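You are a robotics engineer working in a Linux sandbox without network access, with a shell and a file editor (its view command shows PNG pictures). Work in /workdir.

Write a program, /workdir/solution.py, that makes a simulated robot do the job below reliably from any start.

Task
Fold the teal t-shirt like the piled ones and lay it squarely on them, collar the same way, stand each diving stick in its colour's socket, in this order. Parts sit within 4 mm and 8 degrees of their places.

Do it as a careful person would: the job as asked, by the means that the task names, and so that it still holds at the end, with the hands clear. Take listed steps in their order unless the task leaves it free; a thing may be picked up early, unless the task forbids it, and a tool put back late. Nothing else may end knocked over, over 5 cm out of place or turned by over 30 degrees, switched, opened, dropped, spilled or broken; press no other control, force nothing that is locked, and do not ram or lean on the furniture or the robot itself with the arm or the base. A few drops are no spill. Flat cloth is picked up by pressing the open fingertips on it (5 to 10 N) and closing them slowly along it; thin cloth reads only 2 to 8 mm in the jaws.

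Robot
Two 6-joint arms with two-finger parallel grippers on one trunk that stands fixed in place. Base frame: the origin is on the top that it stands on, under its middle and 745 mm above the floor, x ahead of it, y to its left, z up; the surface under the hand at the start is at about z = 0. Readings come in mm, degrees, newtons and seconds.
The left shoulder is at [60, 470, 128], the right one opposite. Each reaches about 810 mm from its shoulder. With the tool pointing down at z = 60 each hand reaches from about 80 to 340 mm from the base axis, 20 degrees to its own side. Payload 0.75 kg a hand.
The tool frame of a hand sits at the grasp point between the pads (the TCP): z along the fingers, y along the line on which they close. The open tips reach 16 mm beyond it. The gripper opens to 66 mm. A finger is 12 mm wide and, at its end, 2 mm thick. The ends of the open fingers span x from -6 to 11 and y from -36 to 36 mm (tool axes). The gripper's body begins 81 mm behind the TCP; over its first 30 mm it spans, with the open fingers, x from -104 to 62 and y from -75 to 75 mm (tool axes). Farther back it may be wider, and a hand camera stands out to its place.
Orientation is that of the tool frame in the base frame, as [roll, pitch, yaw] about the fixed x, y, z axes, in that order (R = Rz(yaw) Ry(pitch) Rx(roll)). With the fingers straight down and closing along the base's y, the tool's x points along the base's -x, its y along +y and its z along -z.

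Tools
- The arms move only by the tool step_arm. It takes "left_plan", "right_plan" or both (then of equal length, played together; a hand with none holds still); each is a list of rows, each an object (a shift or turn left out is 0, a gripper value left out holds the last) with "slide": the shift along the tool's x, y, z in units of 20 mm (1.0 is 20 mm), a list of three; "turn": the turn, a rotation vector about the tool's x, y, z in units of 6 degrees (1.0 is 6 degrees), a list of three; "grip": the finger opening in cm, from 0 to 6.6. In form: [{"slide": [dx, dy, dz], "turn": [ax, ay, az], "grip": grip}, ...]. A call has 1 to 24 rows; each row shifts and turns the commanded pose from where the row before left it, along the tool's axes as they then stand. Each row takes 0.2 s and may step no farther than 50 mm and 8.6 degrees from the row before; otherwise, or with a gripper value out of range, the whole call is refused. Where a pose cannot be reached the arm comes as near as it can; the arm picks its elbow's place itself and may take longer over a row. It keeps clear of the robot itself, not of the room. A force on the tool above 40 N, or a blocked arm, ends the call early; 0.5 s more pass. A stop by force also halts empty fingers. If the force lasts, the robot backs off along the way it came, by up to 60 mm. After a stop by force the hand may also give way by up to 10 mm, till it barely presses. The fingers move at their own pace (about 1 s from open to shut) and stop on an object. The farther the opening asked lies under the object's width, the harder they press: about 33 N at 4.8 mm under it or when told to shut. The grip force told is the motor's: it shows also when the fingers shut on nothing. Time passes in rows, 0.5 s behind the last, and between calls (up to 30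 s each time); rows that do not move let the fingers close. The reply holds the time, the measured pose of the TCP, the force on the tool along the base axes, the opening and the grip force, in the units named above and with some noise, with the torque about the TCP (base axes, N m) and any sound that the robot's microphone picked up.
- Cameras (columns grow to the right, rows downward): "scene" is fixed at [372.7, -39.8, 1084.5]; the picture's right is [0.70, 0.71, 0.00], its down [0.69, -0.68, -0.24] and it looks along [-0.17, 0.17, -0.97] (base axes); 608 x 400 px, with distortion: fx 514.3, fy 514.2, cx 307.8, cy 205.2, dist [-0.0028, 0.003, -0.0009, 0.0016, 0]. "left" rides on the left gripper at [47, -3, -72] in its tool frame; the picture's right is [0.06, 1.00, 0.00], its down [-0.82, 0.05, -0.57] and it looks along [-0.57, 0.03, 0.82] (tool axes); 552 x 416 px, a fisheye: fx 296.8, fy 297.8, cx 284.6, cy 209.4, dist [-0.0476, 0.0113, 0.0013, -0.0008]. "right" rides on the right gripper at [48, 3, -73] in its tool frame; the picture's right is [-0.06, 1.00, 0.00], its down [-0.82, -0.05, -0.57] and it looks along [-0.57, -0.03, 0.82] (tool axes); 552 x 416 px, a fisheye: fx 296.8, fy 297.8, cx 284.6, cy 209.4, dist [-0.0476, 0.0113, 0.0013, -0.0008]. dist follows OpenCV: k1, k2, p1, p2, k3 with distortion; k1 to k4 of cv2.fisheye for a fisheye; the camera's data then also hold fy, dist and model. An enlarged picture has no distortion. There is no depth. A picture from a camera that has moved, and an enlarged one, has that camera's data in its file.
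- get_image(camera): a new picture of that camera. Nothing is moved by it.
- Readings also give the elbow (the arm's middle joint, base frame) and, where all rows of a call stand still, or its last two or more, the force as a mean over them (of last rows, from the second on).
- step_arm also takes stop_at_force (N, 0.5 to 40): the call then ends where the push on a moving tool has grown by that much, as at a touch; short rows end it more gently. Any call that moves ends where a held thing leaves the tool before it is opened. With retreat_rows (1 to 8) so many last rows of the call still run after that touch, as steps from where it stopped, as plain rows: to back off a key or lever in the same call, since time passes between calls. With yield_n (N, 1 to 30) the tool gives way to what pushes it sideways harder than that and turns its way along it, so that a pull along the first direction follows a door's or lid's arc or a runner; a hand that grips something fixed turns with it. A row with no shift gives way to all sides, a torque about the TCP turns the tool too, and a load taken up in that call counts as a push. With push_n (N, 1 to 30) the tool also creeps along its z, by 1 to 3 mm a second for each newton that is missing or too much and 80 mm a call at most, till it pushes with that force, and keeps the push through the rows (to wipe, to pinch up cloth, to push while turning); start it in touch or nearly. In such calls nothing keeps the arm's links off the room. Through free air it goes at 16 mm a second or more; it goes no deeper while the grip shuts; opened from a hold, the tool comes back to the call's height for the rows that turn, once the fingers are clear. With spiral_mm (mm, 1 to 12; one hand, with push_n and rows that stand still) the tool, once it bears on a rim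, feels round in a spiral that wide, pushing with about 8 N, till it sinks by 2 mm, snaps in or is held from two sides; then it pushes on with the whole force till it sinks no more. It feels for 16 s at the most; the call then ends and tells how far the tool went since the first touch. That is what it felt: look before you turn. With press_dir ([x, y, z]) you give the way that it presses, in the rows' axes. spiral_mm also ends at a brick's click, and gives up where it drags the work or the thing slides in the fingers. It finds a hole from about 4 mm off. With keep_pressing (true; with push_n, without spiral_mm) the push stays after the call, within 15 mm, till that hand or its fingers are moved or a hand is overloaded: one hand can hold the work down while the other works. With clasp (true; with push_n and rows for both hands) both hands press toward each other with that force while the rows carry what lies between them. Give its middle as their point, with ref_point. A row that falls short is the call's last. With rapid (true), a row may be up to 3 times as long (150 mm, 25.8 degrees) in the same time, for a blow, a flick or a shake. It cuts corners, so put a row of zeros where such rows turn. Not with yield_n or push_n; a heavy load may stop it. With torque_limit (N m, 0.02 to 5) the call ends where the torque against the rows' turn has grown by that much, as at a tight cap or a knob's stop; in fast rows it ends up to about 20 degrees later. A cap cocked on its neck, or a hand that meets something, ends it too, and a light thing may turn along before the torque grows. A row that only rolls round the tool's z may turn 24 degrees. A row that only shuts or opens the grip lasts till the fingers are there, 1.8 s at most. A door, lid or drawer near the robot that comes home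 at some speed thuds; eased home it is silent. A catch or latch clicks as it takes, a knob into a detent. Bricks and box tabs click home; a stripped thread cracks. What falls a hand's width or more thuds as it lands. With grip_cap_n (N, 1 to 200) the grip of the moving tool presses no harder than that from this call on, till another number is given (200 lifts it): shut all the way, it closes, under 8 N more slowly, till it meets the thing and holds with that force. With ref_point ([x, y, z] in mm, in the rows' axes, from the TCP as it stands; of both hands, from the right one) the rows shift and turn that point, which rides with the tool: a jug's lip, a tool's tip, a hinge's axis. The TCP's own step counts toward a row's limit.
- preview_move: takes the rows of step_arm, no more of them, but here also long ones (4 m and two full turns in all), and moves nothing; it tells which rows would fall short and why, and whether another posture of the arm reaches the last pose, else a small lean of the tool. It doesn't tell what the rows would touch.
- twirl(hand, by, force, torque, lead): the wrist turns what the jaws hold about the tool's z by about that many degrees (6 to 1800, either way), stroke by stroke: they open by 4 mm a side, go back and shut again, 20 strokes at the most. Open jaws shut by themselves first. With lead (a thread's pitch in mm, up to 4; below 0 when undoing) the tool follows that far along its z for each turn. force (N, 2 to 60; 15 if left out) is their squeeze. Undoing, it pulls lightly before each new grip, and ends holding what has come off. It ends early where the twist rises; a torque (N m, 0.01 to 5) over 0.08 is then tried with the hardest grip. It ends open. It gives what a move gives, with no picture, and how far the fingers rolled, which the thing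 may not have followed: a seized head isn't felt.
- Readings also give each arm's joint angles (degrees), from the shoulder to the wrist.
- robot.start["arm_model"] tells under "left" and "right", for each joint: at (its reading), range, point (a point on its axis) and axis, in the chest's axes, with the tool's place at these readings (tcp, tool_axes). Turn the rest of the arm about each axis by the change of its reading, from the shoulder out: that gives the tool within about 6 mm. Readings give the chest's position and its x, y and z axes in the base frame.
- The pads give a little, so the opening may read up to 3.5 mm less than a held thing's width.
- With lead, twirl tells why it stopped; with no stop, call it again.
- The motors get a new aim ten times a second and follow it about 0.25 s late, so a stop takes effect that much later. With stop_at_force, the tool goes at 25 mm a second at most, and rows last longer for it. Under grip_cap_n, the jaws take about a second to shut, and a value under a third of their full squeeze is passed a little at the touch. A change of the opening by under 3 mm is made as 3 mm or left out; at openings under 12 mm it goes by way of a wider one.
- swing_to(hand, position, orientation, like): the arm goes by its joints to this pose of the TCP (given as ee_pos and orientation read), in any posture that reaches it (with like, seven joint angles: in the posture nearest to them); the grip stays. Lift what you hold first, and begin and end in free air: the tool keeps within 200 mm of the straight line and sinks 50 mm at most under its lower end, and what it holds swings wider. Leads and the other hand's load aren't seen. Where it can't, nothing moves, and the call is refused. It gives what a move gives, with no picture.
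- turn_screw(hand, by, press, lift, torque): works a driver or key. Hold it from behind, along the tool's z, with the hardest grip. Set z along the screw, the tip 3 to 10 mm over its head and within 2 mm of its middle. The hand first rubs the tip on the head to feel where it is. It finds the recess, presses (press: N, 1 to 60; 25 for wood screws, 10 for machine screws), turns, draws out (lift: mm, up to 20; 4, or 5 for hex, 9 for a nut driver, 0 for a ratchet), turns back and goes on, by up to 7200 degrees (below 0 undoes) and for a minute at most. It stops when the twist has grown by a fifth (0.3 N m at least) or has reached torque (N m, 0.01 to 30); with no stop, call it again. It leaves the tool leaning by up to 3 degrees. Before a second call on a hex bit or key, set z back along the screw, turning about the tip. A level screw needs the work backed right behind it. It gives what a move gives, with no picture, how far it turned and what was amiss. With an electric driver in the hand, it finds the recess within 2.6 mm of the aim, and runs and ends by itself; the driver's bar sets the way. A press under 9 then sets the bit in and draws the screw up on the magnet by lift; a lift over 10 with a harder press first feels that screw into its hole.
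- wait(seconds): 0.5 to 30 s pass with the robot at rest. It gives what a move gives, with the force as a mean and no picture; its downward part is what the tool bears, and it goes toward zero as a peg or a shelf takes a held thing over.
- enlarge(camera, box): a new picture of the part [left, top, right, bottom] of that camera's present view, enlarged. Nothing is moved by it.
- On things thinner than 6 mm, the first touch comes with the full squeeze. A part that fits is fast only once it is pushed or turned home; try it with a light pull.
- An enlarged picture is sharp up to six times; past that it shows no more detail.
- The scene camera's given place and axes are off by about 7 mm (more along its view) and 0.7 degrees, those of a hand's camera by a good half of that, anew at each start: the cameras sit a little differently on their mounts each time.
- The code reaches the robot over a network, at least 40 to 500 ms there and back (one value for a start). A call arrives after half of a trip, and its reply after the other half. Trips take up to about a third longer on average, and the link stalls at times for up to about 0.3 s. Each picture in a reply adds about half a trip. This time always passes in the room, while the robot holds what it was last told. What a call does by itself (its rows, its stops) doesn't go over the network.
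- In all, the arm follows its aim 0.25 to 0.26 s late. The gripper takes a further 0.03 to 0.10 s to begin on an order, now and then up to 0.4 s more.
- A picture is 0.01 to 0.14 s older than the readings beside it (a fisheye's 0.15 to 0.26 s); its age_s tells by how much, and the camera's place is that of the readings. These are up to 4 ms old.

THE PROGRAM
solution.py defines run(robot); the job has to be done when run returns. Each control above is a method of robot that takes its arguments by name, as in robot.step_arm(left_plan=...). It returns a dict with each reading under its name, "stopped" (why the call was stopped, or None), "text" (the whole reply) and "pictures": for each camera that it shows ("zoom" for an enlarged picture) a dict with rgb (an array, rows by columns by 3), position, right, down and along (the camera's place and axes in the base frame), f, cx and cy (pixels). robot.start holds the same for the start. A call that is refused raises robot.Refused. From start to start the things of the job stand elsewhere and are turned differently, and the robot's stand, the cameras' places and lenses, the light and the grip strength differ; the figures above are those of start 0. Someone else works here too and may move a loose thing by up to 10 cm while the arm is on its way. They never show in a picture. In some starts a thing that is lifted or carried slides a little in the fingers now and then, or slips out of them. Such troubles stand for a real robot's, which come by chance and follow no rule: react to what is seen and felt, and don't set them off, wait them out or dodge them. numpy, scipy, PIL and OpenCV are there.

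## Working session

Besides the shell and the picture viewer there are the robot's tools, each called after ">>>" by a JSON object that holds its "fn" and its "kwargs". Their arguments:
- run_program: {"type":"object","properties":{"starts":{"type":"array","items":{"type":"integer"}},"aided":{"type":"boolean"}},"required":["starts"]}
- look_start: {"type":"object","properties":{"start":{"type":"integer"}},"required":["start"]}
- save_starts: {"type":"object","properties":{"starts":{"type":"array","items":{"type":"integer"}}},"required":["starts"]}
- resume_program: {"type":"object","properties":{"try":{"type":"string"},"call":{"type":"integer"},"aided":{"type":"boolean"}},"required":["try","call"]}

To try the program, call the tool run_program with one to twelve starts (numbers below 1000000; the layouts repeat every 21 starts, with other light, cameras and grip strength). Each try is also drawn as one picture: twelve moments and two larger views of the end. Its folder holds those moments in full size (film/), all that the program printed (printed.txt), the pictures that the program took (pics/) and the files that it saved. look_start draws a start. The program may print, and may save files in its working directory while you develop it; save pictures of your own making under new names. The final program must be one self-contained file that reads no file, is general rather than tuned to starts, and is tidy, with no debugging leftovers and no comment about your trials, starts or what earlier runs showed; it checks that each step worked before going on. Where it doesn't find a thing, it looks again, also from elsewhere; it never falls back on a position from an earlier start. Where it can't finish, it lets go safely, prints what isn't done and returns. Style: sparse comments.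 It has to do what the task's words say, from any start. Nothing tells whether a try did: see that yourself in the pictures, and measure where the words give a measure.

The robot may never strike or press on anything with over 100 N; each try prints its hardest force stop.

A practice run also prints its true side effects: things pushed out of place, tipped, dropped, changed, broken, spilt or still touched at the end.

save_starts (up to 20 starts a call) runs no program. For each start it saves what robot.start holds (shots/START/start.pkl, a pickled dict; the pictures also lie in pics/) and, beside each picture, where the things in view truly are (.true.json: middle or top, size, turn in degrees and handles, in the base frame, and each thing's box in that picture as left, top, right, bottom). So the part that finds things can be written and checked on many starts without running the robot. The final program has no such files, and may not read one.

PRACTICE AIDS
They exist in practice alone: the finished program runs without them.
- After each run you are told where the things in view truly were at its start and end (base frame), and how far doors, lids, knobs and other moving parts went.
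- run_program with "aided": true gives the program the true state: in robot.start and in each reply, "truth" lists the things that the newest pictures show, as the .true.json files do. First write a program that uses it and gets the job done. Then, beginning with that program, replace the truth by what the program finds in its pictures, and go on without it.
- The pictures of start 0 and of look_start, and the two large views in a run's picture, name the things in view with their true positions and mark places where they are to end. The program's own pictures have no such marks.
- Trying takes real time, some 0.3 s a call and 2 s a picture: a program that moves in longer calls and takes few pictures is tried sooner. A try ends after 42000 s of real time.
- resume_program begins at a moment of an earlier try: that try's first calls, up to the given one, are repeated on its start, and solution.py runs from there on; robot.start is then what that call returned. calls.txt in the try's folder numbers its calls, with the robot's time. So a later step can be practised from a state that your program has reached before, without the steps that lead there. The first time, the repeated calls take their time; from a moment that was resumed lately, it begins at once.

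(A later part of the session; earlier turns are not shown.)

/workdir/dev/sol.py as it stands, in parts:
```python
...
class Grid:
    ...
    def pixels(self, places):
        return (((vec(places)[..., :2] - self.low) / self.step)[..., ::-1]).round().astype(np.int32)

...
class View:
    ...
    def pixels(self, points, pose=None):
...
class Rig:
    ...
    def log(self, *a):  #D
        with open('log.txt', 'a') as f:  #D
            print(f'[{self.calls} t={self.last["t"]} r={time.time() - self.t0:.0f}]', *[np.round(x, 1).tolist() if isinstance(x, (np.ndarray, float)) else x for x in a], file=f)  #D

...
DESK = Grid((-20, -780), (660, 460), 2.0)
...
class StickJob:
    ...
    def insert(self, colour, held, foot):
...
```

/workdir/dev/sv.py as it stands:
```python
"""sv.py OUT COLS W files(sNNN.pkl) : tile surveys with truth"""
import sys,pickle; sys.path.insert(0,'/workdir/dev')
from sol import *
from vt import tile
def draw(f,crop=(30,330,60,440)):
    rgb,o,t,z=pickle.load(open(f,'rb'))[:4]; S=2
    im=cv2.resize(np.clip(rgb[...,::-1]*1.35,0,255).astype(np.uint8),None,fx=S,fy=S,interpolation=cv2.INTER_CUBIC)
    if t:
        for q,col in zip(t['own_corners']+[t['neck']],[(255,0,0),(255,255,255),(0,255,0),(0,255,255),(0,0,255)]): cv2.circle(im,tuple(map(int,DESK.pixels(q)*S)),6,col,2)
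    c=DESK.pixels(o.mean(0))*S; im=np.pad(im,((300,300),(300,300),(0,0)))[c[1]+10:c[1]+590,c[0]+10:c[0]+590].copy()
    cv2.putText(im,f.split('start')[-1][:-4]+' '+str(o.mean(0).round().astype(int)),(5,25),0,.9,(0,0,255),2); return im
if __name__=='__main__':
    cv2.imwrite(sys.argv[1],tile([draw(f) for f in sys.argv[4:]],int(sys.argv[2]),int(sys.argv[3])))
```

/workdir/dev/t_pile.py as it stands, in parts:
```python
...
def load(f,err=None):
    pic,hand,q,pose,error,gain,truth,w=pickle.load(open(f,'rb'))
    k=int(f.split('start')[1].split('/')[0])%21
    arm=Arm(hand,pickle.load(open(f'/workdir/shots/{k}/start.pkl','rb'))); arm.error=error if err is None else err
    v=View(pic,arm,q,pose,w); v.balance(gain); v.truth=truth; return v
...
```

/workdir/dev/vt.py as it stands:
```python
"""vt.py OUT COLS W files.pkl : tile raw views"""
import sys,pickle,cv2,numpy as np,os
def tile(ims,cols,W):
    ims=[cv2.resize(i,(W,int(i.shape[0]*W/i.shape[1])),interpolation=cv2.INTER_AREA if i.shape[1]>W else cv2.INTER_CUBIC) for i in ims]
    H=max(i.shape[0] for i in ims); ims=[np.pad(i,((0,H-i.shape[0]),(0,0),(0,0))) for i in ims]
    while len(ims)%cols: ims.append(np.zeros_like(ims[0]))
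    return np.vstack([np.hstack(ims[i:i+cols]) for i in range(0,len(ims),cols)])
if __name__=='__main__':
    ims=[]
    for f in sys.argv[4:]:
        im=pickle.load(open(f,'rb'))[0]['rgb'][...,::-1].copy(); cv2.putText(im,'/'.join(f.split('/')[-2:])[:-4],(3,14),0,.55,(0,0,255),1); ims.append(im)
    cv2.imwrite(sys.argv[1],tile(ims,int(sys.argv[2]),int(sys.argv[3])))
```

View /workdir/dev/t.png

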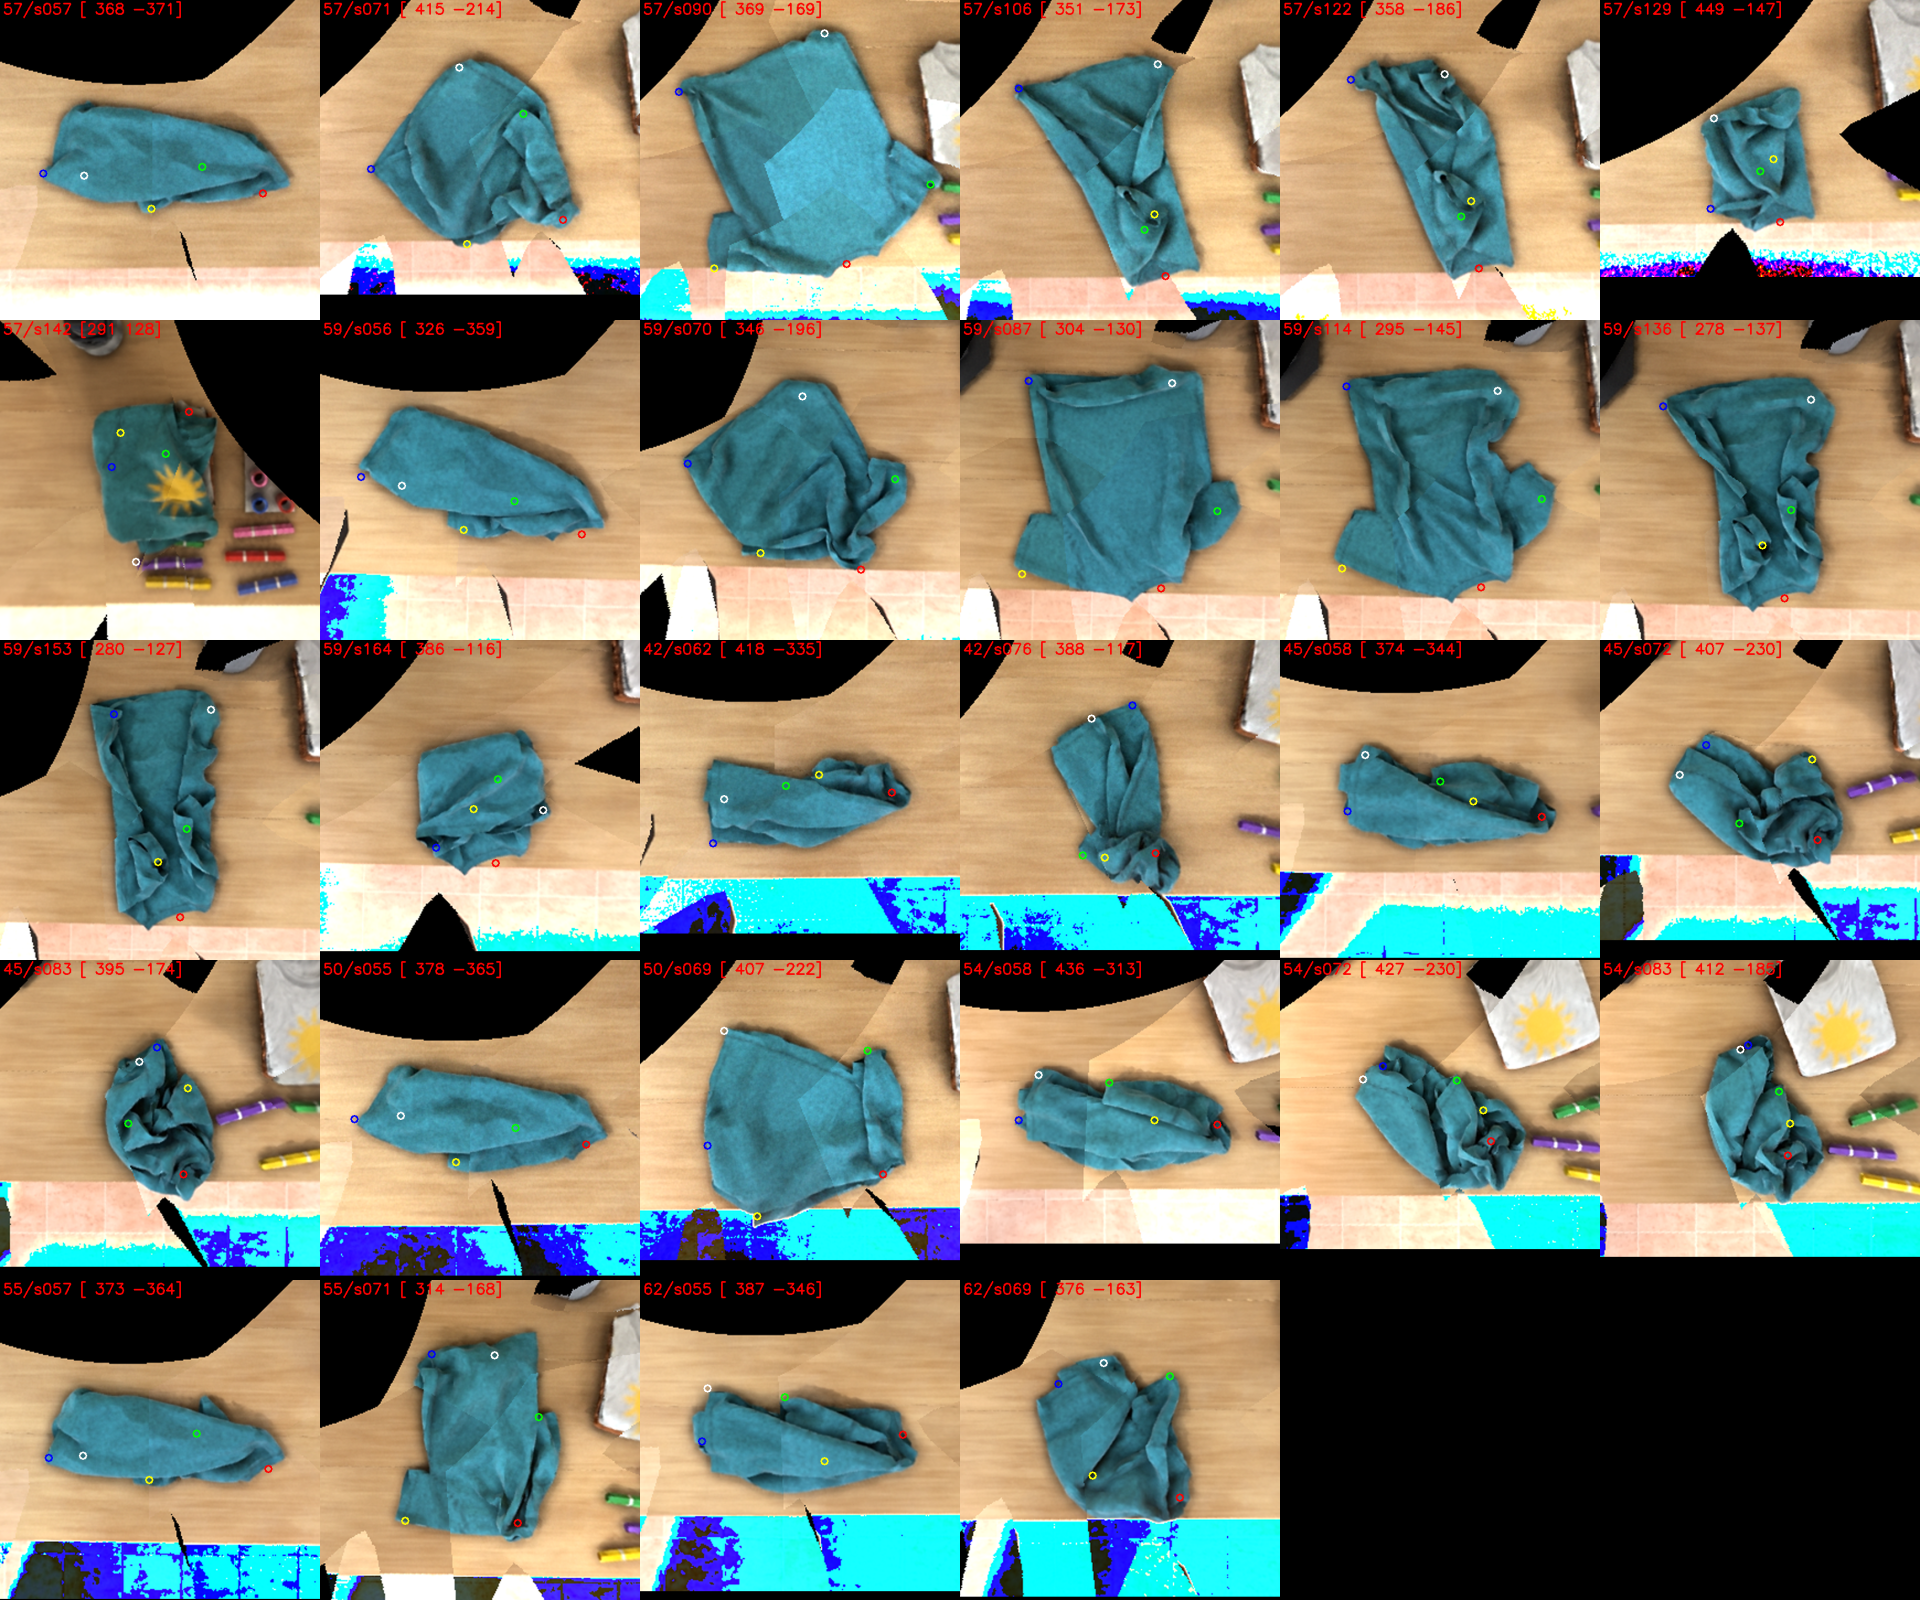

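```bash
cd /workdir; for k in 42 45 54 62 46 47 49 50 53 55 57 59; do echo "== $k"; grep -E "tips|neck|cuff|span|STOP" runs/012_start$k/log.txt | cut -d']' -f2- | cut -c1-150 | head -7; grep -m1 shut runs/012_start$k/log.txt | cut -c1-100; done; tail -2 runs/012_start49/log.txt; tail -1 runs/012_start57/log.txt
```

```text
== 42
 tips [408.1, -259.9] [281.5, -29.0] 26.0 26.6
 neck [298.0, -46.4] true [370.0, -243.0] off 209.3
 neck [407.7, -160.7] true [403.0, -169.0] off 9.6
 cuff None true [371.0, -300.0] off None
 span 135.1
 STOP l:[263, -4, 159] F[6, -14, 2] w40.0 g0.1 r:[293, -174, 177] F[-4, -8, -6] w40.0 g0.1 stopped in row 9 (left hand): the force on the tool passed 
[51 t=86.3 r=543] shut r:[379, -237, 3] F[0, 1, 9] w7.4 g4.3 
== 45
 tips [390.2, -463.2] [207.6, -266.4] 25.9 26.9
 neck [227.7, -279.5] true [358.0, -452.0] off 216.2
 neck [401.8, -160.3] true [404.0, -159.0] off 2.5
 cuff None true [377.0, -285.0] off None
 span 117.3
 STOP l:[295, -135, 129] F[8, -20, 4] w40.0 g0.1 r:[296, -224, 125] F[-3, -4, -7] w40.0 g0.0 stopped in row 14 (left hand): the force on the tool pass
[49 t=103.9 r=514] shut r:[360, -450, 4] F[-1, 1, 9] w3.1 g25.3 
== 54
 tips [340.5, -470.8] [194.7, -249.5] 25.9 26.7
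 neck [212.5, -265.7] true [300.0, -457.0] off 210.4
 neck [467.3, -137.9] true [444.0, -137.0] off 23.3
 cuff None true [435.0, -250.0] off None
 span 105.7
 STOP l:[286, -165, 122] F[5, -12, 1] w40.0 g0.0 r:[303, -239, 115] F[0, -2, -4] w39.8 g0.1 stopped in row 13 (left hand): the force on the tool passe
[49 t=95.9 r=669] shut r:[300, -457, 3] F[2, 2, 10] w5.3 g4.3 
== 62
 tips [334.8, -256.5] [174.2, -42.5] 26.2 26.2
 neck [193.0, -57.5] true [287.0, -251.0] off 215.2
 neck [409.4, -160.7] true [377.0, -159.0] off 32.4
 cuff [340.5, -364.9] true [425.0, -302.0] off 105.4
 span 134.5
 STOP l:[242, -183, 72] F[-2, 7, -2] w40.0 g0.1 r:[279, -267, 77] F[-1, -1, -2] w40.0 g0.1 stopped in row 14 (left hand): the force on the tool passed
[46 t=80.9 r=341] shut r:[286, -244, 4] F[-3, -2, 10] w3.6 g30.2 
== 46
 STOP r:[47, -37, 157] F[0, -4, -1] w66.0 g0.0 stopped in row 3 (right hand): the force on the tool passed its limit at 49 N (the readings are from af
 STOP r:[39, -35, 151] F[-1, -3, 0] w66.0 g0.0 stopped in row 3 (right hand): the force on the tool passed its limit at 50 N (the readings are from af
 tips [427.8, -327.3] [224.5, -163.5] 26.9 26.5
 neck [413.6, -307.9] true [387.0, -325.0] off 31.6
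 neck [404.0, -154.8] true [430.0, -166.0] off 28.3
 cuff [430.4, -384.7] true [449.0, -372.0] off 22.5
 span 225.1
[47 t=95.9 r=426] shut r:[418, -300, 2] F[1, 0, 9] w4.0 g21.3 
== 47
 STOP r:[41, -41, 163] F[1, -12, -1] w65.9 g0.1 stopped in row 4 (right hand): the force on the tool passed its limit at 69 N (the readings are from a
 STOP r:[34, -36, 157] F[0, -13, -1] w65.8 g0.0 stopped in row 3 (right hand): the force on the tool passed its limit at 65 N (the readings are from a
 STOP r:[36, -24, 164] F[1, 2, 4] w65.8 g0.2 stopped in row 4 (right hand): the arm was blocked (hand on the robot's body); the commanded pose is now 
 tips [357.0, -268.4] [161.6, -91.0] 26.8 26.5
 neck [343.8, -248.3] true [308.0, -267.0] off 40.4
 neck [400.9, -158.5] true [419.0, -176.0] off 25.2
 cuff [449.2, -399.1] true [463.0, -402.0] off 14.1
[45 t=88.2 r=356] shut r:[349, -243, 3] F[-1, 0, 12] w3.5 g29.5 
== 49
 STOP r:[45, -28, 167] F[-1, 0, 5] w65.9 g0.1 stopped in row 5 (right hand): the force on the tool passed its limit at 70 N (the readings are from aft
 tips [402.2, -379.1] [202.4, -209.6] 26.3 25.8
 neck [388.7, -359.3] true [357.0, -374.0] off 35.0
 neck [402.3, -166.2] true [419.0, -175.0] off 18.8
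 cuff [442.5, -391.9] true [447.0, -386.0] off 7.4
 span 223.6
 {'name': 'teal t-shirt', 'centre': [254.0, 69.0, 52.0], 'corners': [[114.0, -5.0, 43.0], [332.0, -46.0, 41.0], [369.0, 162.0, 44.0], [155.0, 186.0, 3
[49 t=97.5 r=487] shut r:[392, -354, 1] F[3, 0, 9] w3.5 g32.1 
== 50
 tips [414.8, -314.5] [191.0, -177.5] 26.2 25.2
 neck [398.6, -296.9] true [368.0, -322.0] off 39.6
 neck [399.1, -160.1] true [422.0, -173.0] off 26.3
 cuff [437.9, -404.6] true [454.0, -407.0] off 16.3
 span 242.4
[47 t=81.8 r=411] shut r:[401, -292, 1] F[-2, -1, 10] w3.8 g32.9 
== 53
 tips [478.4, -249.4] [255.5, -102.7] 27.1 26.2
 neck [462.6, -231.3] true [430.0, -255.0] off 40.3
 neck [390.4, -155.6] true [412.0, -171.0] off 26.5
 cuff [439.7, -371.8] true [450.0, -374.0] off 10.6
 span 215.7
 {'name': 'teal t-shirt', 'centre': [279.0, 150.0, 58.0], 'corners': [[161.0, 236.0, 21.0], [225.0, 8.0, 21.0], [396.0, 122.0, 54.0], [273.0, 290.0, 4
[45 t=98.0 r=450] shut r:[469, -228, 3] F[1, 0, 10] w3.9 g32.7 
== 55
 tips [472.0, -300.1] [222.1, -221.7] 27.1 25.6
 neck [451.7, -287.2] true [435.0, -310.0] off 28.3
 neck [395.0, -165.3] true [423.0, -168.0] off 28.2
 cuff None true [445.0, -385.0] off None
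 span 219.5
 STOP l:[181, -72, 122] F[4, -19, 4] w40.0 g0.0 r:[198, -272, 136] F[-3, -7, -5] w40.0 g0.2 stopped in row 10 (right hand): the force on the tool pass
[49 t=88.1 r=445] shut r:[457, -288, 3] F[-3, -2, 9] w4.1 g26.0 
== 57
 tips [431.7, -399.5] [225.9, -228.1] 26.7 26.2
 neck [417.9, -379.9] true [389.0, -400.0] off 35.2
 neck [401.3, -162.3] true [428.0, -186.0] off 35.7
 cuff [432.4, -394.9] true [455.0, -389.0] off 23.3
 span 230.0
 {'name': 'teal t-shirt', 'centre': [298.0, 118.0, 51.0], 'corners': [[178.0, 230.0, 42.0], [167.0, 19.0, 48.0], [439.0, 85.0, 17.0], [386.0, 229.0, 5
[49 t=97.5 r=661] shut r:[418, -379, 4] F[2, 2, 10] w7.6 g4.1 
== 59
 tips [395.3, -162.1] [165.8, -25.3] 26.8 26.0
 neck [378.7, -144.8] true [360.0, -161.0] off 24.7
 neck [394.6, -156.8] true [423.0, -174.0] off 33.2
 cuff [387.4, -394.2] true [416.0, -388.0] off 29.3
 span 229.4
 STOP r:[313, -206, 12] F[-3, -2, 1] w13.3 g8.1 stopped in row 6 (right hand): the held thing left the tool; the commanded pose is now the measured on
 STOP l:[303, 202, 291] F[-4, 7, -7] w1.8 g33.2 r:[166, 268, 302] F[4, 12, -4] w15.3 g0.0 stopped in row 22 (right hand): the arm was blocked (hand on
[48 t=96.0 r=450] shut r:[381, -140, 4] F[2, 3, 12] w3.8 g27.1 
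[157 t=348.6 r=5167] survey left 2 area 51664 cut 0
[157 t=348.6 r=5167] {'name': 'teal t-shirt', 'centre': [254.0, 69.0, 52.0], 'corners': [[114.0, -5.0, 43.0], [332.0, -46.0, 41.0], [369.0, 162.0, 44.0], [155.0, 186.0, 35.0]], 'top_z': 79.0, 'own_corners': [[199.0, -13.0, 22.0], [280.0, 154.0, 43.0], [218.0, 105.0, 44.0], [159.0, 14.0, 47.0]], 'lies_open': 0.38, 'neck': [124.0, 92.0, 34.0]} {'name': 'folded white t-shirt', 'centre': [243.0, 78.0, 31.0], 'size': [189.0, 229.0, 21.0], 'yaw': 86.0, 'tilt': 0, 'foot_top_z': [21.0, 42.0]}
[142 t=339.1 r=5609] {'name': 'teal t-shirt', 'centre': [298.0, 118.0, 51.0], 'corners': [[178.0, 230.0, 42.0], [167.0, 19.0, 48.0], [439.0, 85.0, 17.0], [386.0, 229.0, 58.0]], 'top_z': 86.0, 'own_corners': [[269.0, 41.0, 9.0], [439.0, 85.0, 17.0], [244.0, 138.0, 43.0], [206.0, 57.0, 43.0]], 'lies_open': 0.35, 'neck': [169.0, 180.0, 48.0]} {'name': 'folded white t-shirt', 'centre': [258.0, 127.0, 31.0], 'size': [189.0, 229.0, 21.0], 'yaw': 97.0, 'tilt': 0, 'foot_top_z': [21.0, 42.0]}
```

```bash
cd /workdir; cat > dev/heap.py <<'E'
import sys,pickle,glob; sys.path.insert(0,'/workdir/dev')
from sol import *
from vt import tile
import re
ims=[]
for k,f in [(42,49),(45,47),(54,47),(62,44),(46,45),(47,43),(49,47),(50,45),(53,43),(55,47),(57,47),(59,46)]:
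    rgb,o,t,z=pickle.load(open(f'runs/012_start{k}/s{f:03d}.pkl','rb'))[:4]; S=4
    im=cv2.resize(np.clip(rgb[...,::-1]*1.5,0,255).astype(np.uint8),None,fx=S,fy=S,interpolation=cv2.INTER_CUBIC)
    for q,col in zip(t['own_corners']+[t['neck']],[(255,0,0),(255,255,255),(0,255,0),(0,255,255),(0,0,255)]): cv2.circle(im,tuple(map(int,DESK.pixels(q)*S)),6,col,2)
    l=[x for x in open(f'runs/012_start{k}/log.txt') if 'shut' in x][0]; p=eval(re.search(r'r:(\[.*?\])',l).group(1))
    cv2.drawMarker(im,tuple(map(int,DESK.pixels(p)*S)),(255,0,255),0,20,2)
    c=DESK.pixels(o.mean(0))*S; im=np.pad(im,((320,320),(320,320),(0,0)))[c[1]:c[1]+640,c[0]:c[0]+640].copy()
    cv2.putText(im,str(k),(5,25),0,.9,(0,0,255),2); ims.append(im)
cv2.imwrite('dev/t.png',tile(ims,4,420))
E
python dev/heap.py
```

```text
(no output)
```

View /workdir/dev/t.png

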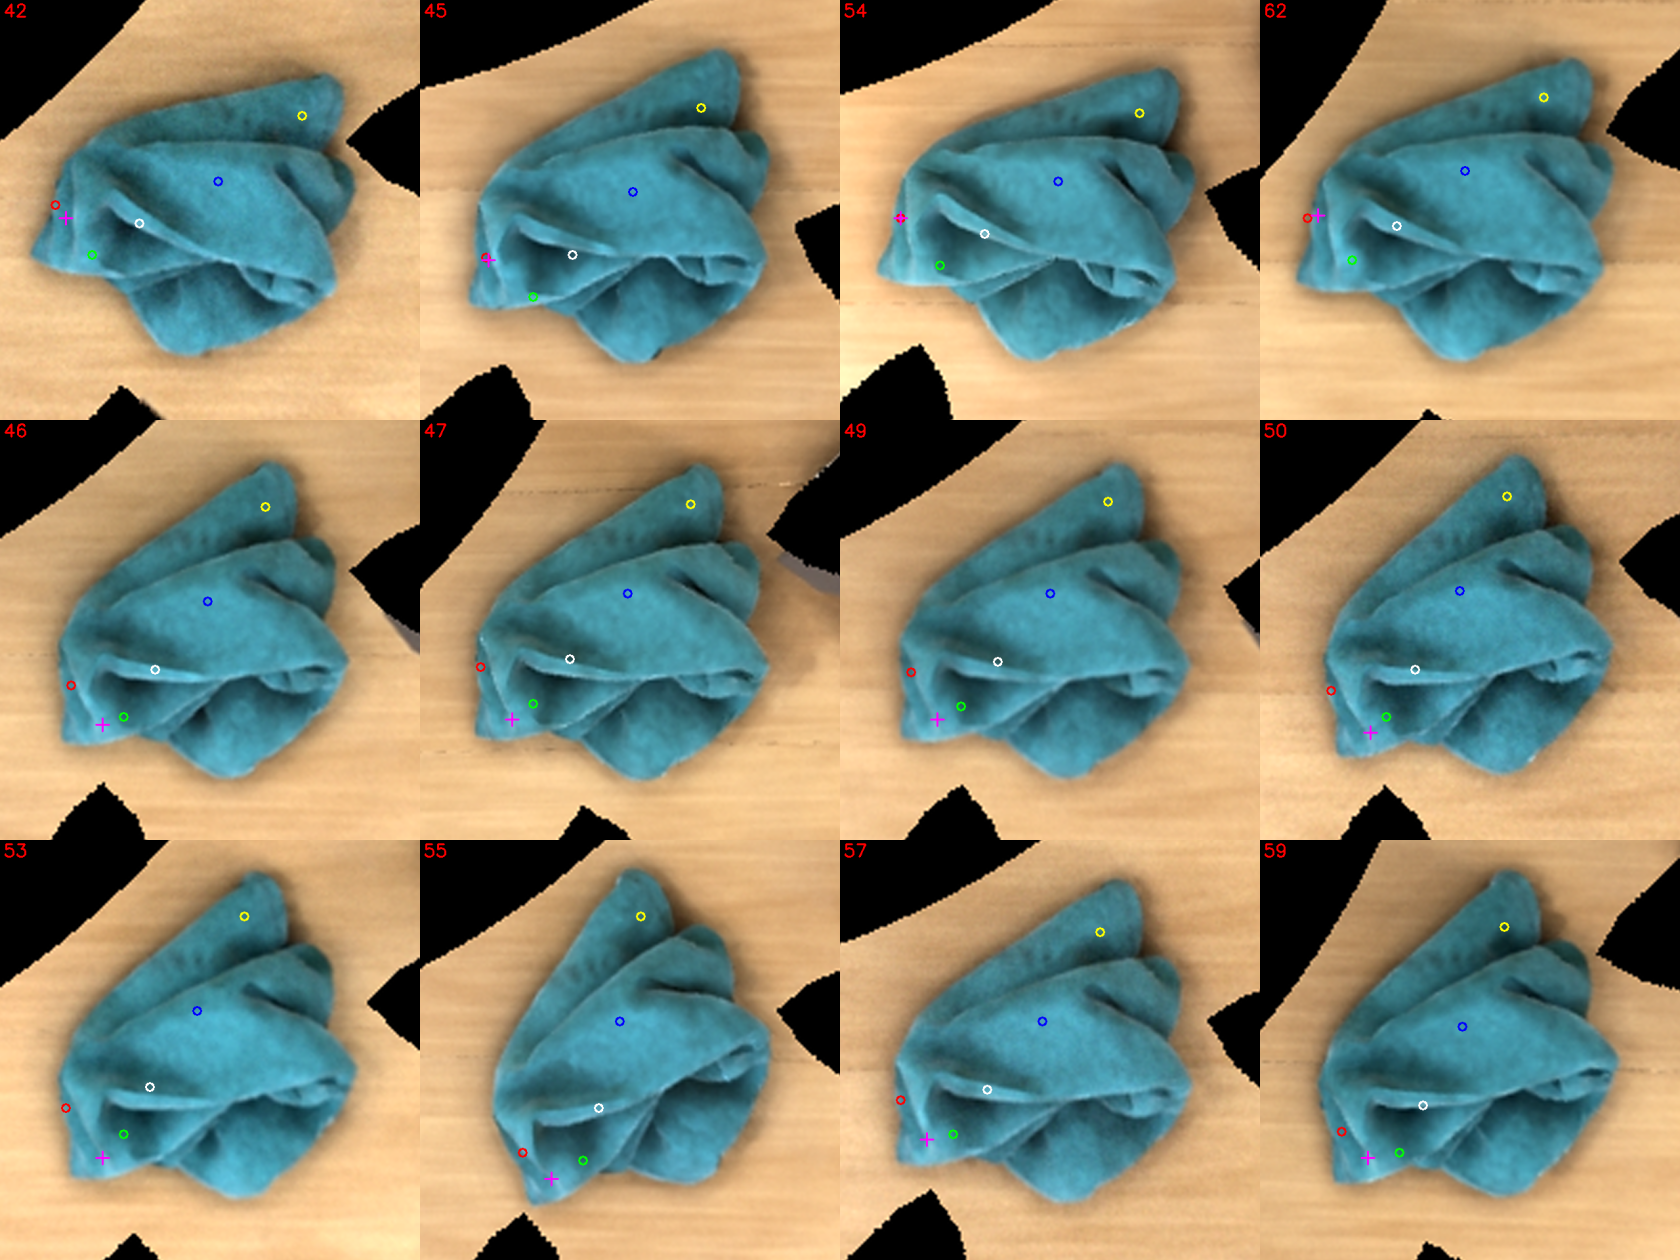

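```bash
cd /workdir
grep -A24 -m1 "shut" runs/012_start57/log.txt | grep -vE "^(left|chest)" | cut -c1-200; sed -n 26,33p runs/012_start49/calls.txt | cut -c1-300; sed -n 58,61p runs/012_start49/calls.txt | cut -c1-700; for k in 46 47 49 50 53 55 57 59; do grep -E "near|shut" runs/012_start$k/log.txt | awk '{gsub(/t=/,"",$2); if($4=="near"){t=$2}else{printf "%s:%.1f %s %s | ", substr($5,1,1), $2-t, $(NF-1), $NF}}'; echo; done
```

```text
[49 t=97.5 r=661] shut r:[418, -379, 4] F[2, 2, 10] w7.6 g4.1 
[49 t=97.5 r=661] t: 97.5
right_ee_pos: [421.2, -381.6, 18.5]
right_orientation: [179.3, 3.9, 131.0]
right_contact_force: [2.4, 1.7, 10.2]
right_mean force: [2.37, 0.34, 9.79]
right_wrist_torque: [0.03, 0.18, -0.08]
right_width: 7.6
right_grasp_force: 4.1
right_joint angles: [15.5, 13.8, 0.0, 114.9, -4.2, 49.1, 67.1]
right_elbow: [185.1, -435.0, 405.1]
right joints allow a turn about the tool's z of: [100.0, -240.0]
[51 t=105.7 r=990] laid r:[395, -164, 17] F[-6, -6, 1] w3.7 g30.1 
[57 t=112.5 r=1101] survey right 2 area 58896 cut 0
26 44.1 s step_arm
27 44.4 s get_image
28 45.4 s step_arm
29 45.6 s get_image
30 47.3 s step_arm
31 47.5 s get_image
32 51.7 s step_arm
33 52.0 s get_image
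58 118.3 s step_arm
59 125.8 s step_arm
60 129.4 s step_arm
61 134.2 s step_arm
r:95.9 w4.0 g21.3 | l:2.8 w3.1 g25.9 | r:8.0 w6.2 g13.9 | l:7.6 w4.7 g8.6 | r:3.4 w5.0 g26.7 | r:8.2 w4.3 g8.5 | r:7.8 w4.3 g9.1 | r:2.8 w4.3 g26.2 | r:3.0 w2.8 g25.7 | r:6.7 w3.7 g25.8 | l:8.0 w4.3 g25.8 | r:7.7 w3.4 g7.8 | l:7.6 w4.3 g5.7 | r:4.0 w3.7 g25.5 | 
r:88.2 w3.5 g29.5 | l:7.5 w3.4 g6.3 | r:3.3 w4.0 g32.9 | r:3.2 w3.7 g32.9 | l:7.7 w5.1 g6.2 | r:7.3 w4.5 g3.5 | r:7.5 w6.2 g6.2 | r:3.5 w3.0 g31.6 | r:7.7 w6.6 g4.4 | r:3.9 w3.8 g32.7 | r:8.0 w5.8 g5.0 | l:7.5 w6.2 g5.9 | r:3.1 w1.8 g32.1 | l:7.9 w5.3 g7.8 | r:7.2 w4.8 g33.6 | 
r:97.5 w3.5 g32.1 | l:7.5 w3.5 g7.0 | r:3.6 w4.7 g32.1 | r:3.4 w0.4 g31.6 | r:2.9 w2.0 g32.1 | l:7.6 w2.0 g5.1 | r:3.3 w2.0 g32.3 | r:7.5 w4.3 g5.3 | r:2.9 w2.7 g32.3 | r:7.6 w4.7 g6.8 | r:7.7 w3.9 g12.0 | r:3.1 w4.7 g32.3 | l:3.7 w4.3 g31.9 | r:2.8 w3.5 g32.3 | 
r:81.8 w3.8 g32.9 | l:3.2 w2.7 g32.9 | r:7.8 w6.3 g8.1 | r:3.2 w0.0 g26.0 | r:7.3 w0.0 g1.6 | r:3.1 w0.0 g23.1 | 
r:98.0 w3.9 g32.7 | l:7.9 w4.6 g4.7 | r:4.1 w4.6 g33.1 | r:7.5 w3.5 g4.7 | l:3.9 w3.9 g33.2 | r:7.6 w3.9 g11.9 | r:8.3 w3.2 g11.7 | r:4.0 w4.5 g32.8 | r:3.4 w2.1 g33.2 | r:3.0 w2.1 g22.2 | l:3.9 w2.3 g32.9 | r:8.3 w7.4 g4.9 | l:8.1 w6.0 g8.4 | r:3.9 w6.2 g26.2 | 
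r:88.1 w4.1 g26.0 | l:7.6 w3.8 g4.6 | r:7.4 w2.6 g4.6 | 
r:97.5 w7.6 g4.1 | l:7.7 w3.9 g7.4 | r:3.3 w4.6 g33.2 | l:7.3 w3.5 g6.5 | r:2.9 w2.3 g32.9 | r:7.5 w4.6 g9.7 | r:2.9 w1.8 g33.3 | r:7.5 w6.4 g12.6 | r:3.5 w4.6 g33.3 | r:7.7 w4.8 g7.5 | l:7.7 w6.4 g3.8 | r:12.1 w5.3 g4.6 | 
r:96.0 w3.8 g27.1 | l:7.9 w6.5 g10.1 | r:7.8 w6.1 g12.3 | l:4.1 w5.0 g32.4 | r:7.8 w3.1 g7.8 | r:7.5 w5.8 g6.3 | r:2.9 w0.0 g26.0 | r:7.4 w0.0 g3.0 | r:7.5 w2.3 g14.4 | r:7.6 w5.2 g6.4 | r:3.0 w0.0 g25.9 | r:7.7 w2.3 g13.6 | r:7.8 w4.1 g9.3 | r:7.7 w2.9 g5.2 | l:7.5 w4.5 g6.9 | r:8.5 w3.4 g8.5 | l:3.8 w1.8 g33.0 | r:2.8 measured one | 
```

```bash
cd /workdir; cat dev/fake2.py | head -80; cat dev/x_fake.py; cat dev/build.py; grep -n "push_n" dev/exp009.py dev/lib.py | head
```

```text
"""kinematic dry run with a crude renderer (sticks, sockets, pile, optional cloth polygon)"""
import sys,os,pickle,json,importlib; sys.path.insert(0,'/workdir/dev')
import sol; from sol import *
from scipy.spatial.transform import Rotation as Rot
SOCK={'purple':(-50,-25),'green':(-50,25),'pink':(0,-25),'yellow':(0,25),'blue':(50,-25),'red':(50,25)}
RGB={'pink':(200,100,145),'red':(150,35,30),'yellow':(200,160,30),'green':(50,115,60),'blue':(45,70,140),'purple':(95,55,135),'teal':(45,100,110)}
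class Fake:
    class Refused(Exception): pass
    def __init__(s,k):
        s.start=pickle.load(open(f'/workdir/shots/{k%21}/start.pkl','rb')); s.c=dict(s.start); s.arms={h:Arm(h,s.start) for h in('left','right')}
        s.T={t['name']:t for c in('scene','left','right') for t in json.load(open(f'/workdir/shots/{k%21}/pics/000_{c}.true.json'))['things']}
        s.start['truth']=list(s.T.values()); s.cloth=None; s.rel={}; s.held=0
        for h in s.arms:
            p=s.start['pictures'][h]; P,R=s.pose(h); s.rel[h]=(R.T@(vec(p['position'])-P),R.T@np.column_stack([p[k] for k in('right','down','along')]))
    def pose(s,h): return vec(s.c[h+'_ee_pos']),Rot.from_euler('xyz',s.c[h+'_orientation'],degrees=True).as_matrix()
    def step_arm(s,**k):
        c=s.c=dict(s.c); c['stopped']=None
        for h,arm in s.arms.items():
            rows=k.get(h+'_plan')
            if not rows: continue
            assert len(rows)<=24
            p,R=s.pose(h); q=np.delete(c[h+'_joint angles'],2); m=3 if k.get('rapid') else 1
            for r in rows:
                d=vec(r.get('slide',[0,0,0]))*20; w=vec(r.get('turn',[0,0,0]))*6
                assert norm(d)<=50*m and norm(w)<=8.6*m,(d,w)
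                p=p+R@d; R=R@turned(w); e=arm.inverse((p,R),q)
                if e is None: print('  no ik',h,p.round())
                else:
                    if np.abs(e-q).max()>45: print('  jump',h,q.round(),e.round())
                    q=e
                low=min((p+R@vec(x,y,z))[2] for x,y,z in[(-104,75,-81),(-104,-75,-81),(62,75,-81),(62,-75,-81),(0,0,16)])
                if low<-1: print('  low',h,p.round(),round(low))
                if 'grip' in r and r['grip']>1 and c[h+'_width']<4 and (h=='right'): s.releases=getattr(s,'releases',0)+1
                if 'grip' in r: c[h+'_width']=max(3 if s.cloth is not None else 16,r['grip']*10)
            if 'push_n' in k: p=p-UP*(42 if 'spiral_mm' in k else max(0,min(40,(p+R[:,2]*16)[2]-3)))
            c[h+'_ee_pos']=p.tolist(); c[h+'_orientation']=Rot.from_matrix(R).as_euler('xyz',degrees=True).tolist(); c[h+'_joint angles']=np.insert(q,2,0).tolist(); n=len(rows)
        (p0,R0),(p1,R1)=s.pose('left'),s.pose('right'); box=vec([(x,y,z) for x in(-104,-20,62) for y in(-75,0,75) for z in(-81,-111)]+[(0,0,16)])
        gap=clearance((p0,R0),p1+box@R1.T,20)
        if gap<15: print('  hands near',round(gap),p0.round(),p1.round())
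        c['text']=''; c['t']=round(c['t']+.7+.2*n,1); return c
    def wait(s,seconds): return s.c
    def get_image(s,camera):
        p=dict(s.start['pictures'][camera]); P,R=s.pose(camera); p['position']=P+R@s.rel[camera][0]; F=R@s.rel[camera][1]
        for i,k in enumerate(('right','down','along')): p[k]=F[:,i]
        im=np.zeros((416,552,3),np.uint8); im[:]=(155,125,90); p['rgb']=im; v=View(p,s.arms[camera],np.zeros(6),(P,R)); a=np.radians(np.arange(0,360,30))
        def solid(X,col,hull=True):
            u=v.pixels(X,v.given); u=cv2.convexHull(u.astype(np.float32)) if hull else u; cv2.fillPoly(im,[(u*16).astype(np.int32)],col,cv2.LINE_AA,4)
        dense=lambda Q:np.vstack([np.linspace(x,y,8) for x,y in zip(Q,np.roll(Q,-1,0))])
        solid(dense(vec([[565,-900,0],[565,900,0],[1500,900,0],[1500,-900,0]])),(250,225,200),False)
        t=s.T['folded white t-shirt']; u=at(bearing(t['yaw']-90),0); n=vec(-u[1],u[0],0); C=at(t['centre'],42)
        solid(dense(vec([C+u*x+n*y for x,y in[(-90,-94),(-114,-45),(-100,0),(-114,45),(-90,94),(114,94),(114,-94)]])),(160,158,155),False); solid([C+u*45+vec(np.cos(x),np.sin(x),0)*42 for x in a],(190,148,55))
        if s.cloth is not None: solid(dense(vec([at(x,4) for x in s.cloth(s)])),RGB['teal'],False)
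        S=vec(s.T['diving stick stand']['centre'])
        for c in SOCK:
            C=vec(s.T[c+' diving stick']['centre']); solid(np.vstack([C+[0,e,0]+np.outer(np.cos(a),[9,0,0])+np.outer(np.sin(a),[0,0,8]) for e in(-60,60)]),RGB[c])
            ring=lambda r,z:np.column_stack([S[0]+SOCK[c][0]+r*np.cos(a),S[1]+SOCK[c][1]+r*np.sin(a),0*a+z])
            solid(np.vstack([ring(15,8),ring(15,36)]),RGB[c]); solid(ring(10,36),(15,15,15))
        return {'pictures':{camera:p},'truth':s.start['truth']}
if __name__=='__main__':
    for k in map(int,sys.argv[1:]):
        d=f'/tmp/fake_start{k}'; os.system(f'rm -rf {d}'); os.makedirs(d); os.chdir(d); f=Fake(k)
        if hasattr(sol,'FAKE_CLOTH'): f.cloth=sol.FAKE_CLOTH
        try: sol.run(f); print(k,'ok',f.c['t'])
        except Exception as e:
            import traceback; print(k,'FAIL',[(x.name,x.lineno) for x in traceback.extract_tb(e.__traceback__)][1:],repr(e))


def FAKE_CLOTH(f):
    """Polygon by stage (number of releases)"""
    import inspect
    fr = [x.frame for x in inspect.stack() if x.function == 'run'][0].f_locals
    t = f.T['teal t-shirt']; c = vec(t['centre'][:2]); n = getattr(f, 'releases', 0)
    if n == 0:
        F = Frame(c, heading(vec(t['neck'][:2]) - c)); return F.places([(135, 0), (60, 90), (-60, 100), (-80, 30), (-145, 0), (-60, -60), (70, -70)])
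    lane = fr['lane']
    if n == 1:
        F = Frame(fr['goal'], heading(fr['goal'] - fr['tail'])); P = F.places([(15, 0), (-200, 65), (-440, 55), (-440, -45), (-280, -45), (-275, -105), (-45, -50)])
        t['neck'] = list(at(F.place(-8, 0), 0)); t['own_corners'][3] = list(at(F.place(-250, -80), 0)); return P
    h = [(0, 150), (250, 150), (235, 215), (320, 245), (380, 150), (410, 50)]
    t['own_corners'][0] = list(at(lane.place(20, -130), 0)); t['own_corners'][1] = list(at(lane.place(20, 130), 0))
    if 'body' in fr and n >= 7: h = [(0, 92), (390, 92), (410, 50)]
    if 'run_' in fr: h = [(200, 92), (390, 92), (410, 50)]
    return lane.places(h + [(s, -w) for s, w in h[::-1]])
"""build.py [final] : joins src/*.py into solution.py; lines tagged #D are for development, #F for the final file"""
import sys,glob,re
final='final' in sys.argv; extra=[a for a in sys.argv[1:] if a.endswith('.py')]
src=''.join(open(f).read() for f in sorted(glob.glob('/workdir/dev/src/*.py'))+extra)
out=[]
for l in src.split('\n'):
    if l.endswith('#D'):
        if not final: out.append(l)
    elif l.endswith('#F'):
        if final: out.append(l[:-2].rstrip())
    else: out.append(l)
txt='\n'.join(out)
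if final: txt=re.sub(r'\n{3,}(?=[ ]+\S)','\n\n',re.sub(r'\n{4,}','\n\n\n',txt))
open('/workdir/solution.py','w').write(txt)
if not final: open('/workdir/dev/sol.py','w').write(txt)
dev/lib.py:168:    b.call('step_arm',**{h+'_plan':rows for h in tg},push_n=push,press_dir=(b.rot(list(tg)[-1]).T@[0,0,-1]).tolist()); b.st('shut',tg)
dev/lib.py:191:    b.call('step_arm',**{h+'_plan':rows},push_n=push,press_dir=(R.T@[0,0,-1]).tolist()); b.st('shut',[h])
```

```bash
cd /workdir; cat dev/src/e_sticks.py dev/x_sticks.py; ls runs | tr '\n' ' ' | cut -c1-1500
```

```text
# ---------------------------------------------------------------- standing the sticks

GRIP_FROM_MIDDLE, STICK_OPENING = 42.0, 36.0


def column(p, top, radius):
    return [vec(*(p[:2] + radius * bearing(a)), z) for z in np.arange(top, 0, -18) for a in range(0, 360, 60)]


class StickJob:
    """What is known of the sticks and their sockets, and the steps to stand them."""

    def __init__(self, rig, marks, pile):
        self.rig, self.arm, self.pile = rig, rig.arms["left"], pile
        self.holes = {c: p[:2] for (kind, c), p in marks.items() if kind == "socket"}
        self.lying = {c: (p[:2], vec(0, 1)) for (kind, c), p in marks.items() if kind == "stick"}
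        self.standing = set()

    def obstacles(self, but):
        points = column(self.arm.shoulder, 130, 75) + column(vec(0, 0), 500, 25)
        for colour, p in self.holes.items():
            points += column(p, SOCKET_TOP, 15) + (column(p, STICK_LENGTH + 4, 9) if colour in self.standing else [])
        for colour, (p, along) in self.lying.items():
            points += [at(p + along * s + left_of(along) * w, z) for s in range(-60, 61, 12)
                       for w, z in ((-9, 8), (0, 16), (9, 8)) if colour != but]
        if self.pile is not None:
            points += [at(self.pile.place(s, w), PILE_TOP + 35) for s in np.linspace(0, 229, 9)
                       for w in np.linspace(-95, 95, 7)]
        return vec(points)

    def note(self, view):
        """Take in what a picture shows; the stand is rigid, so its sockets move together."""
        lying = lying_sticks(view)
        self.lying.update({c: s for c, s in lying.items() if c not in self.standing})
        seen = {c: p for c, p in empty_sockets(view).items() if c not in self.standing}
        both = [c for c in seen if c in self.holes]
        if both:
            old, new = (vec([complex(*d[c]).real for c in both]) + 1j * vec([d[c][1] for c in both])
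                        for d in (self.holes, seen))
            twist = np.angle(np.vdot(old - old.mean(), new - new.mean())) if len(both) > 1 else 0.0
            for colour, p in self.holes.items():
                q = (complex(*p) - old.mean()) * np.exp(1j * twist) + new.mean()
                self.holes[colour] = vec(q.real, q.imag)
        self.holes.update(seen)
        return lying, seen

    def find(self, colour):
        """Look at a lying stick from above, searching the table if it is not where it was."""
        spots = [self.lying[colour][0]] if colour in self.lying else []
        for spot in spots + [(400, 330), (420, 130), (280, 480), (400, -30), (200, 250)]:
            for roll in (0, 50):
                view = look_at(self.rig, "left", at(spot, STICK_AXIS), 270, roll=roll, lowest=170)
                if view is not None and colour in self.note(view)[0]:
                    if norm(self.lying[colour][0] - spot) < 70 or roll:
                        return True
                    spot = self.lying[colour][0]
                elif not spots or spot is not spots[0]:
                    break
        return False

    def upright(self, colour, held, foot, height, points):
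        """Best clearance and pose that stand the held stick over its socket."""
        best = (-np.inf, None)
        for azimuth in range(-180, 180, 10):
            frame = spin("z", azimuth) @ held
            low, high = ((at(self.holes[colour], z) - frame @ foot, frame) for z in (4, height))
            if self.arm.easy(low) and self.arm.easy(high):
                q = self.arm.inverse(low)
                score = min(clearance(low, points, STICK_OPENING), 20) - np.abs(q[[3, 5]]).sum() / 60
                best = max(best, (score, frame), key=lambda b: b[0])
        return best

    def plan(self, colour):
        """Grasp near one end with the fingers leaning along the stick, so that they lean when it stands too."""
        middle, along = self.lying[colour]
        points, options = self.obstacles(colour), []
        for top, dip in itertools.product((along, -along), (45, 55, 65)):
            pose = by_tips(at(middle + top * (GRIP_FROM_MIDDLE - 5), 5), aim(heading(-top), dip))
            if self.arm.easy(pose) and self.arm.easy((pose[0] + UP * 120, pose[1])):
                foot = pose[1].T @ (at(middle - top * STICK_LENGTH / 2, STICK_AXIS) - pose[0])
                score, _ = self.upright(colour, aim(0, dip + 90), foot, 150, points)
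                options.append((min(score, clearance(pose, points, STICK_OPENING)) - (dip - 45) / 5, top, pose))
        self.rig.log('plan', colour, [round(o[0]) if np.isfinite(o[0]) else None for o in options])  #D
        if not options or not np.isfinite(max(o[0] for o in options)):
            raise Trouble(f"the {colour} stick is out of reach")
        return max(options, key=lambda o: o[0])[1:]

    def pick(self, colour):
        """Returns the tool's frame with the stick upright, and the stick's foot in the tool's axes."""
        rig = self.rig
        top, (p, frame) = self.plan(colour)
        rig.move(left=[(at(p, 170), frame, STICK_OPENING), (p + UP * 28, frame)])
        rig.settle(left=(p + UP * 22, frame))
        rig.state('over', ['left'])  #D
        down = (frame.T @ -UP).tolist()
        rig.step({"left": [row()] * 8}, push_n=2, press_dir=down)
        rig.state('touch', ['left'])  #D
        rig.grip(["left"], 0, 5)
        rig.state('shut', ['left'])  #D
        p, frame = rig.pose("left")
        level = unit(np.cross(frame[:, 1], UP))
        axis = level * np.sign(level[:2] @ top)
        foot = frame.T @ (at(self.lying[colour][0] - top * STICK_LENGTH / 2, STICK_AXIS + 1) - p) * [1, 0, 1]
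        held = np.vstack([np.cross(frame[:, 1], axis), frame[:, 1], axis]) @ frame
        if not 10 < rig.width("left") < 24:
            rig.grip(["left"], STICK_OPENING)
            held = None
        rig.move(left=(at(p, 170), frame))
        return held, foot

    def insert(self, colour, held, foot):
        rig = self.rig
        frame = self.upright(colour, held, foot, 150, self.obstacles(colour))[1]
        if frame is None:
            return False
        over = lambda z, shift=(0, 0): (at(self.holes[colour] + shift, z) - frame @ foot, frame)
        here = rig.pose("left")
        rig.move(left=[(at(here[0], 230), here[1]), over(150)], rest=1)
        for _ in range(3):
            rig.state('high', ['left'])  #D
            if rig.width("left") < 10:
                return False
            self.note(rig.look("left"))
            rig.move(left=[over(150), over(SOCKET_TOP + 16)])
            rig.settle(1.2, left=over(SOCKET_TOP + 10))
            rig.log('hover', rig.pose('left')[0] - over(SOCKET_TOP + 10)[0], turn_between(frame, rig.pose('left')[1]), rig.truth.get(colour + ' diving stick'))  #D
            rig.look("left")  #D
            rig.log('   true', rig.truth.get(colour + ' diving stick'), self.holes[colour])  #D
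            rig.step({"left": [row((0, 0, 0))] * 12}, push_n=6, spiral_mm=7, press_dir=(frame.T @ -UP).tolist())
            p, now = rig.pose("left")
            rig.log('pushed', p + now @ foot, rig.last['text'][:300].replace('\n', ' '), rig.last['text'][-300:].replace('\n', ' '))  #D
            if (p + now @ foot)[2] < 14:
                rig.grip(["left"], STICK_OPENING)
                rig.move(left=[(p - now[:, 2] * 40 + UP * 10, now), (at(p - now[:, 2] * 50, 200), now)])
                return True
            rig.move(left=over(150), rest=1)
        return False

    def run(self):
        rig = self.rig
        for colour in ("pink", "yellow", "green", "purple", "red", "blue"):
            if self.find(colour):
                held, foot = self.pick(colour)
                if held is not None and self.insert(colour, held, foot):
                    self.standing.add(colour)
                    self.lying.pop(colour)


def empty_sockets(view):
    """Sockets that show as rings round a dark bore."""
    rgb, seen = view.top(BENCH, SOCKET_MIDDLE + 2)
    found = {}
    for colour in STICKS:
        mask = coloured(rgb, colour)
        for middle, _, length, width, area in whole_blobs(rgb, seen, BENCH, colour, 9):
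            bore = norm(BENCH.xy - middle, axis=2) < 9
            if 25 < width < 37 and length < 48 and mask[bore].mean() < 0.7:
                found[colour] = middle
    return found


PILE_TOP = 42.0
def run(robot):
    rig = Rig(robot)
    marks = calibrate(rig)
    rig.move(right=park(rig, 'right'))
    class P:
        t = rig.truth['folded white t-shirt']; u = bearing(t['yaw'] - 90)
        def place(s, a, w): return vec(s.t['centre'][:2]) + s.u * (a - 114) + left_of(s.u) * w
    StickJob(rig, marks, P()).run()
    look_at(rig, 'left', (300, 330, 30), 380, slant=30)
    for n, t in rig.truth.items(): rig.log(n, t['centre'], t.get('tilt'), t.get('yaw'))
002_start1 004_start15 005_start15 006_start15 006_start3 006_start4 007_start0 007_start11 007_start13 007_start15 007_start20 007_start4 007_start5 007_start7 007_start8 008_start0 008_start11 008_start13 008_start15 008_start20 009_start13 009_start14 009_start15 009_start4 009_start5 009_start7 010_start12 010_start26 010_start3 010_start8 011_start0 011_start12 011_start17 011_start20 011_start27 011_start3 012_start42 012_start45 012_start46 012_start47 012_start49 012_start50 012_start53 012_start54 012_start55 012_start57 012_start59 012_start62 
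```

```bash
cd /workdir; ls runs/012_start49 runs/012_start49/film | tr '\n' ' ' | cut -c1-1500; python dev/sv.py dev/t.png 3 620 runs/012_start49/s{101,119,137}.pkl runs/012_start57/s090.pkl runs/012_start49/s{144,157}.pkl
```

```text
runs/012_start49: calls.txt film film.png log.txt pics printed.txt s040.pkl s045.pkl s047.pkl s057.pkl s071.pkl s086.pkl s101.pkl s119.pkl s137.pkl s144.pkl s157.pkl solution.py v003.pkl v005.pkl v007.pkl v009.pkl v011.pkl v013.pkl v015.pkl v017.pkl v019.pkl v023.pkl v025.pkl v027.pkl v029.pkl v031.pkl v033.pkl v035.pkl v038.pkl v040.pkl v043.pkl v045.pkl v047.pkl v055.pkl v057.pkl v067.pkl v069.pkl v071.pkl v082.pkl v084.pkl v086.pkl v097.pkl v099.pkl v101.pkl v113.pkl v115.pkl v117.pkl v119.pkl v131.pkl v133.pkl v135.pkl v137.pkl v144.pkl v155.pkl v157.pkl  runs/012_start49/film: 00_0s.png 01_17s.png 02_35s.png 03_75s.png 04_94s.png 05_114s.png 06_143s.png 07_169s.png 08_204s.png 09_263s.png 10_309s.png 11_353s.png 
```

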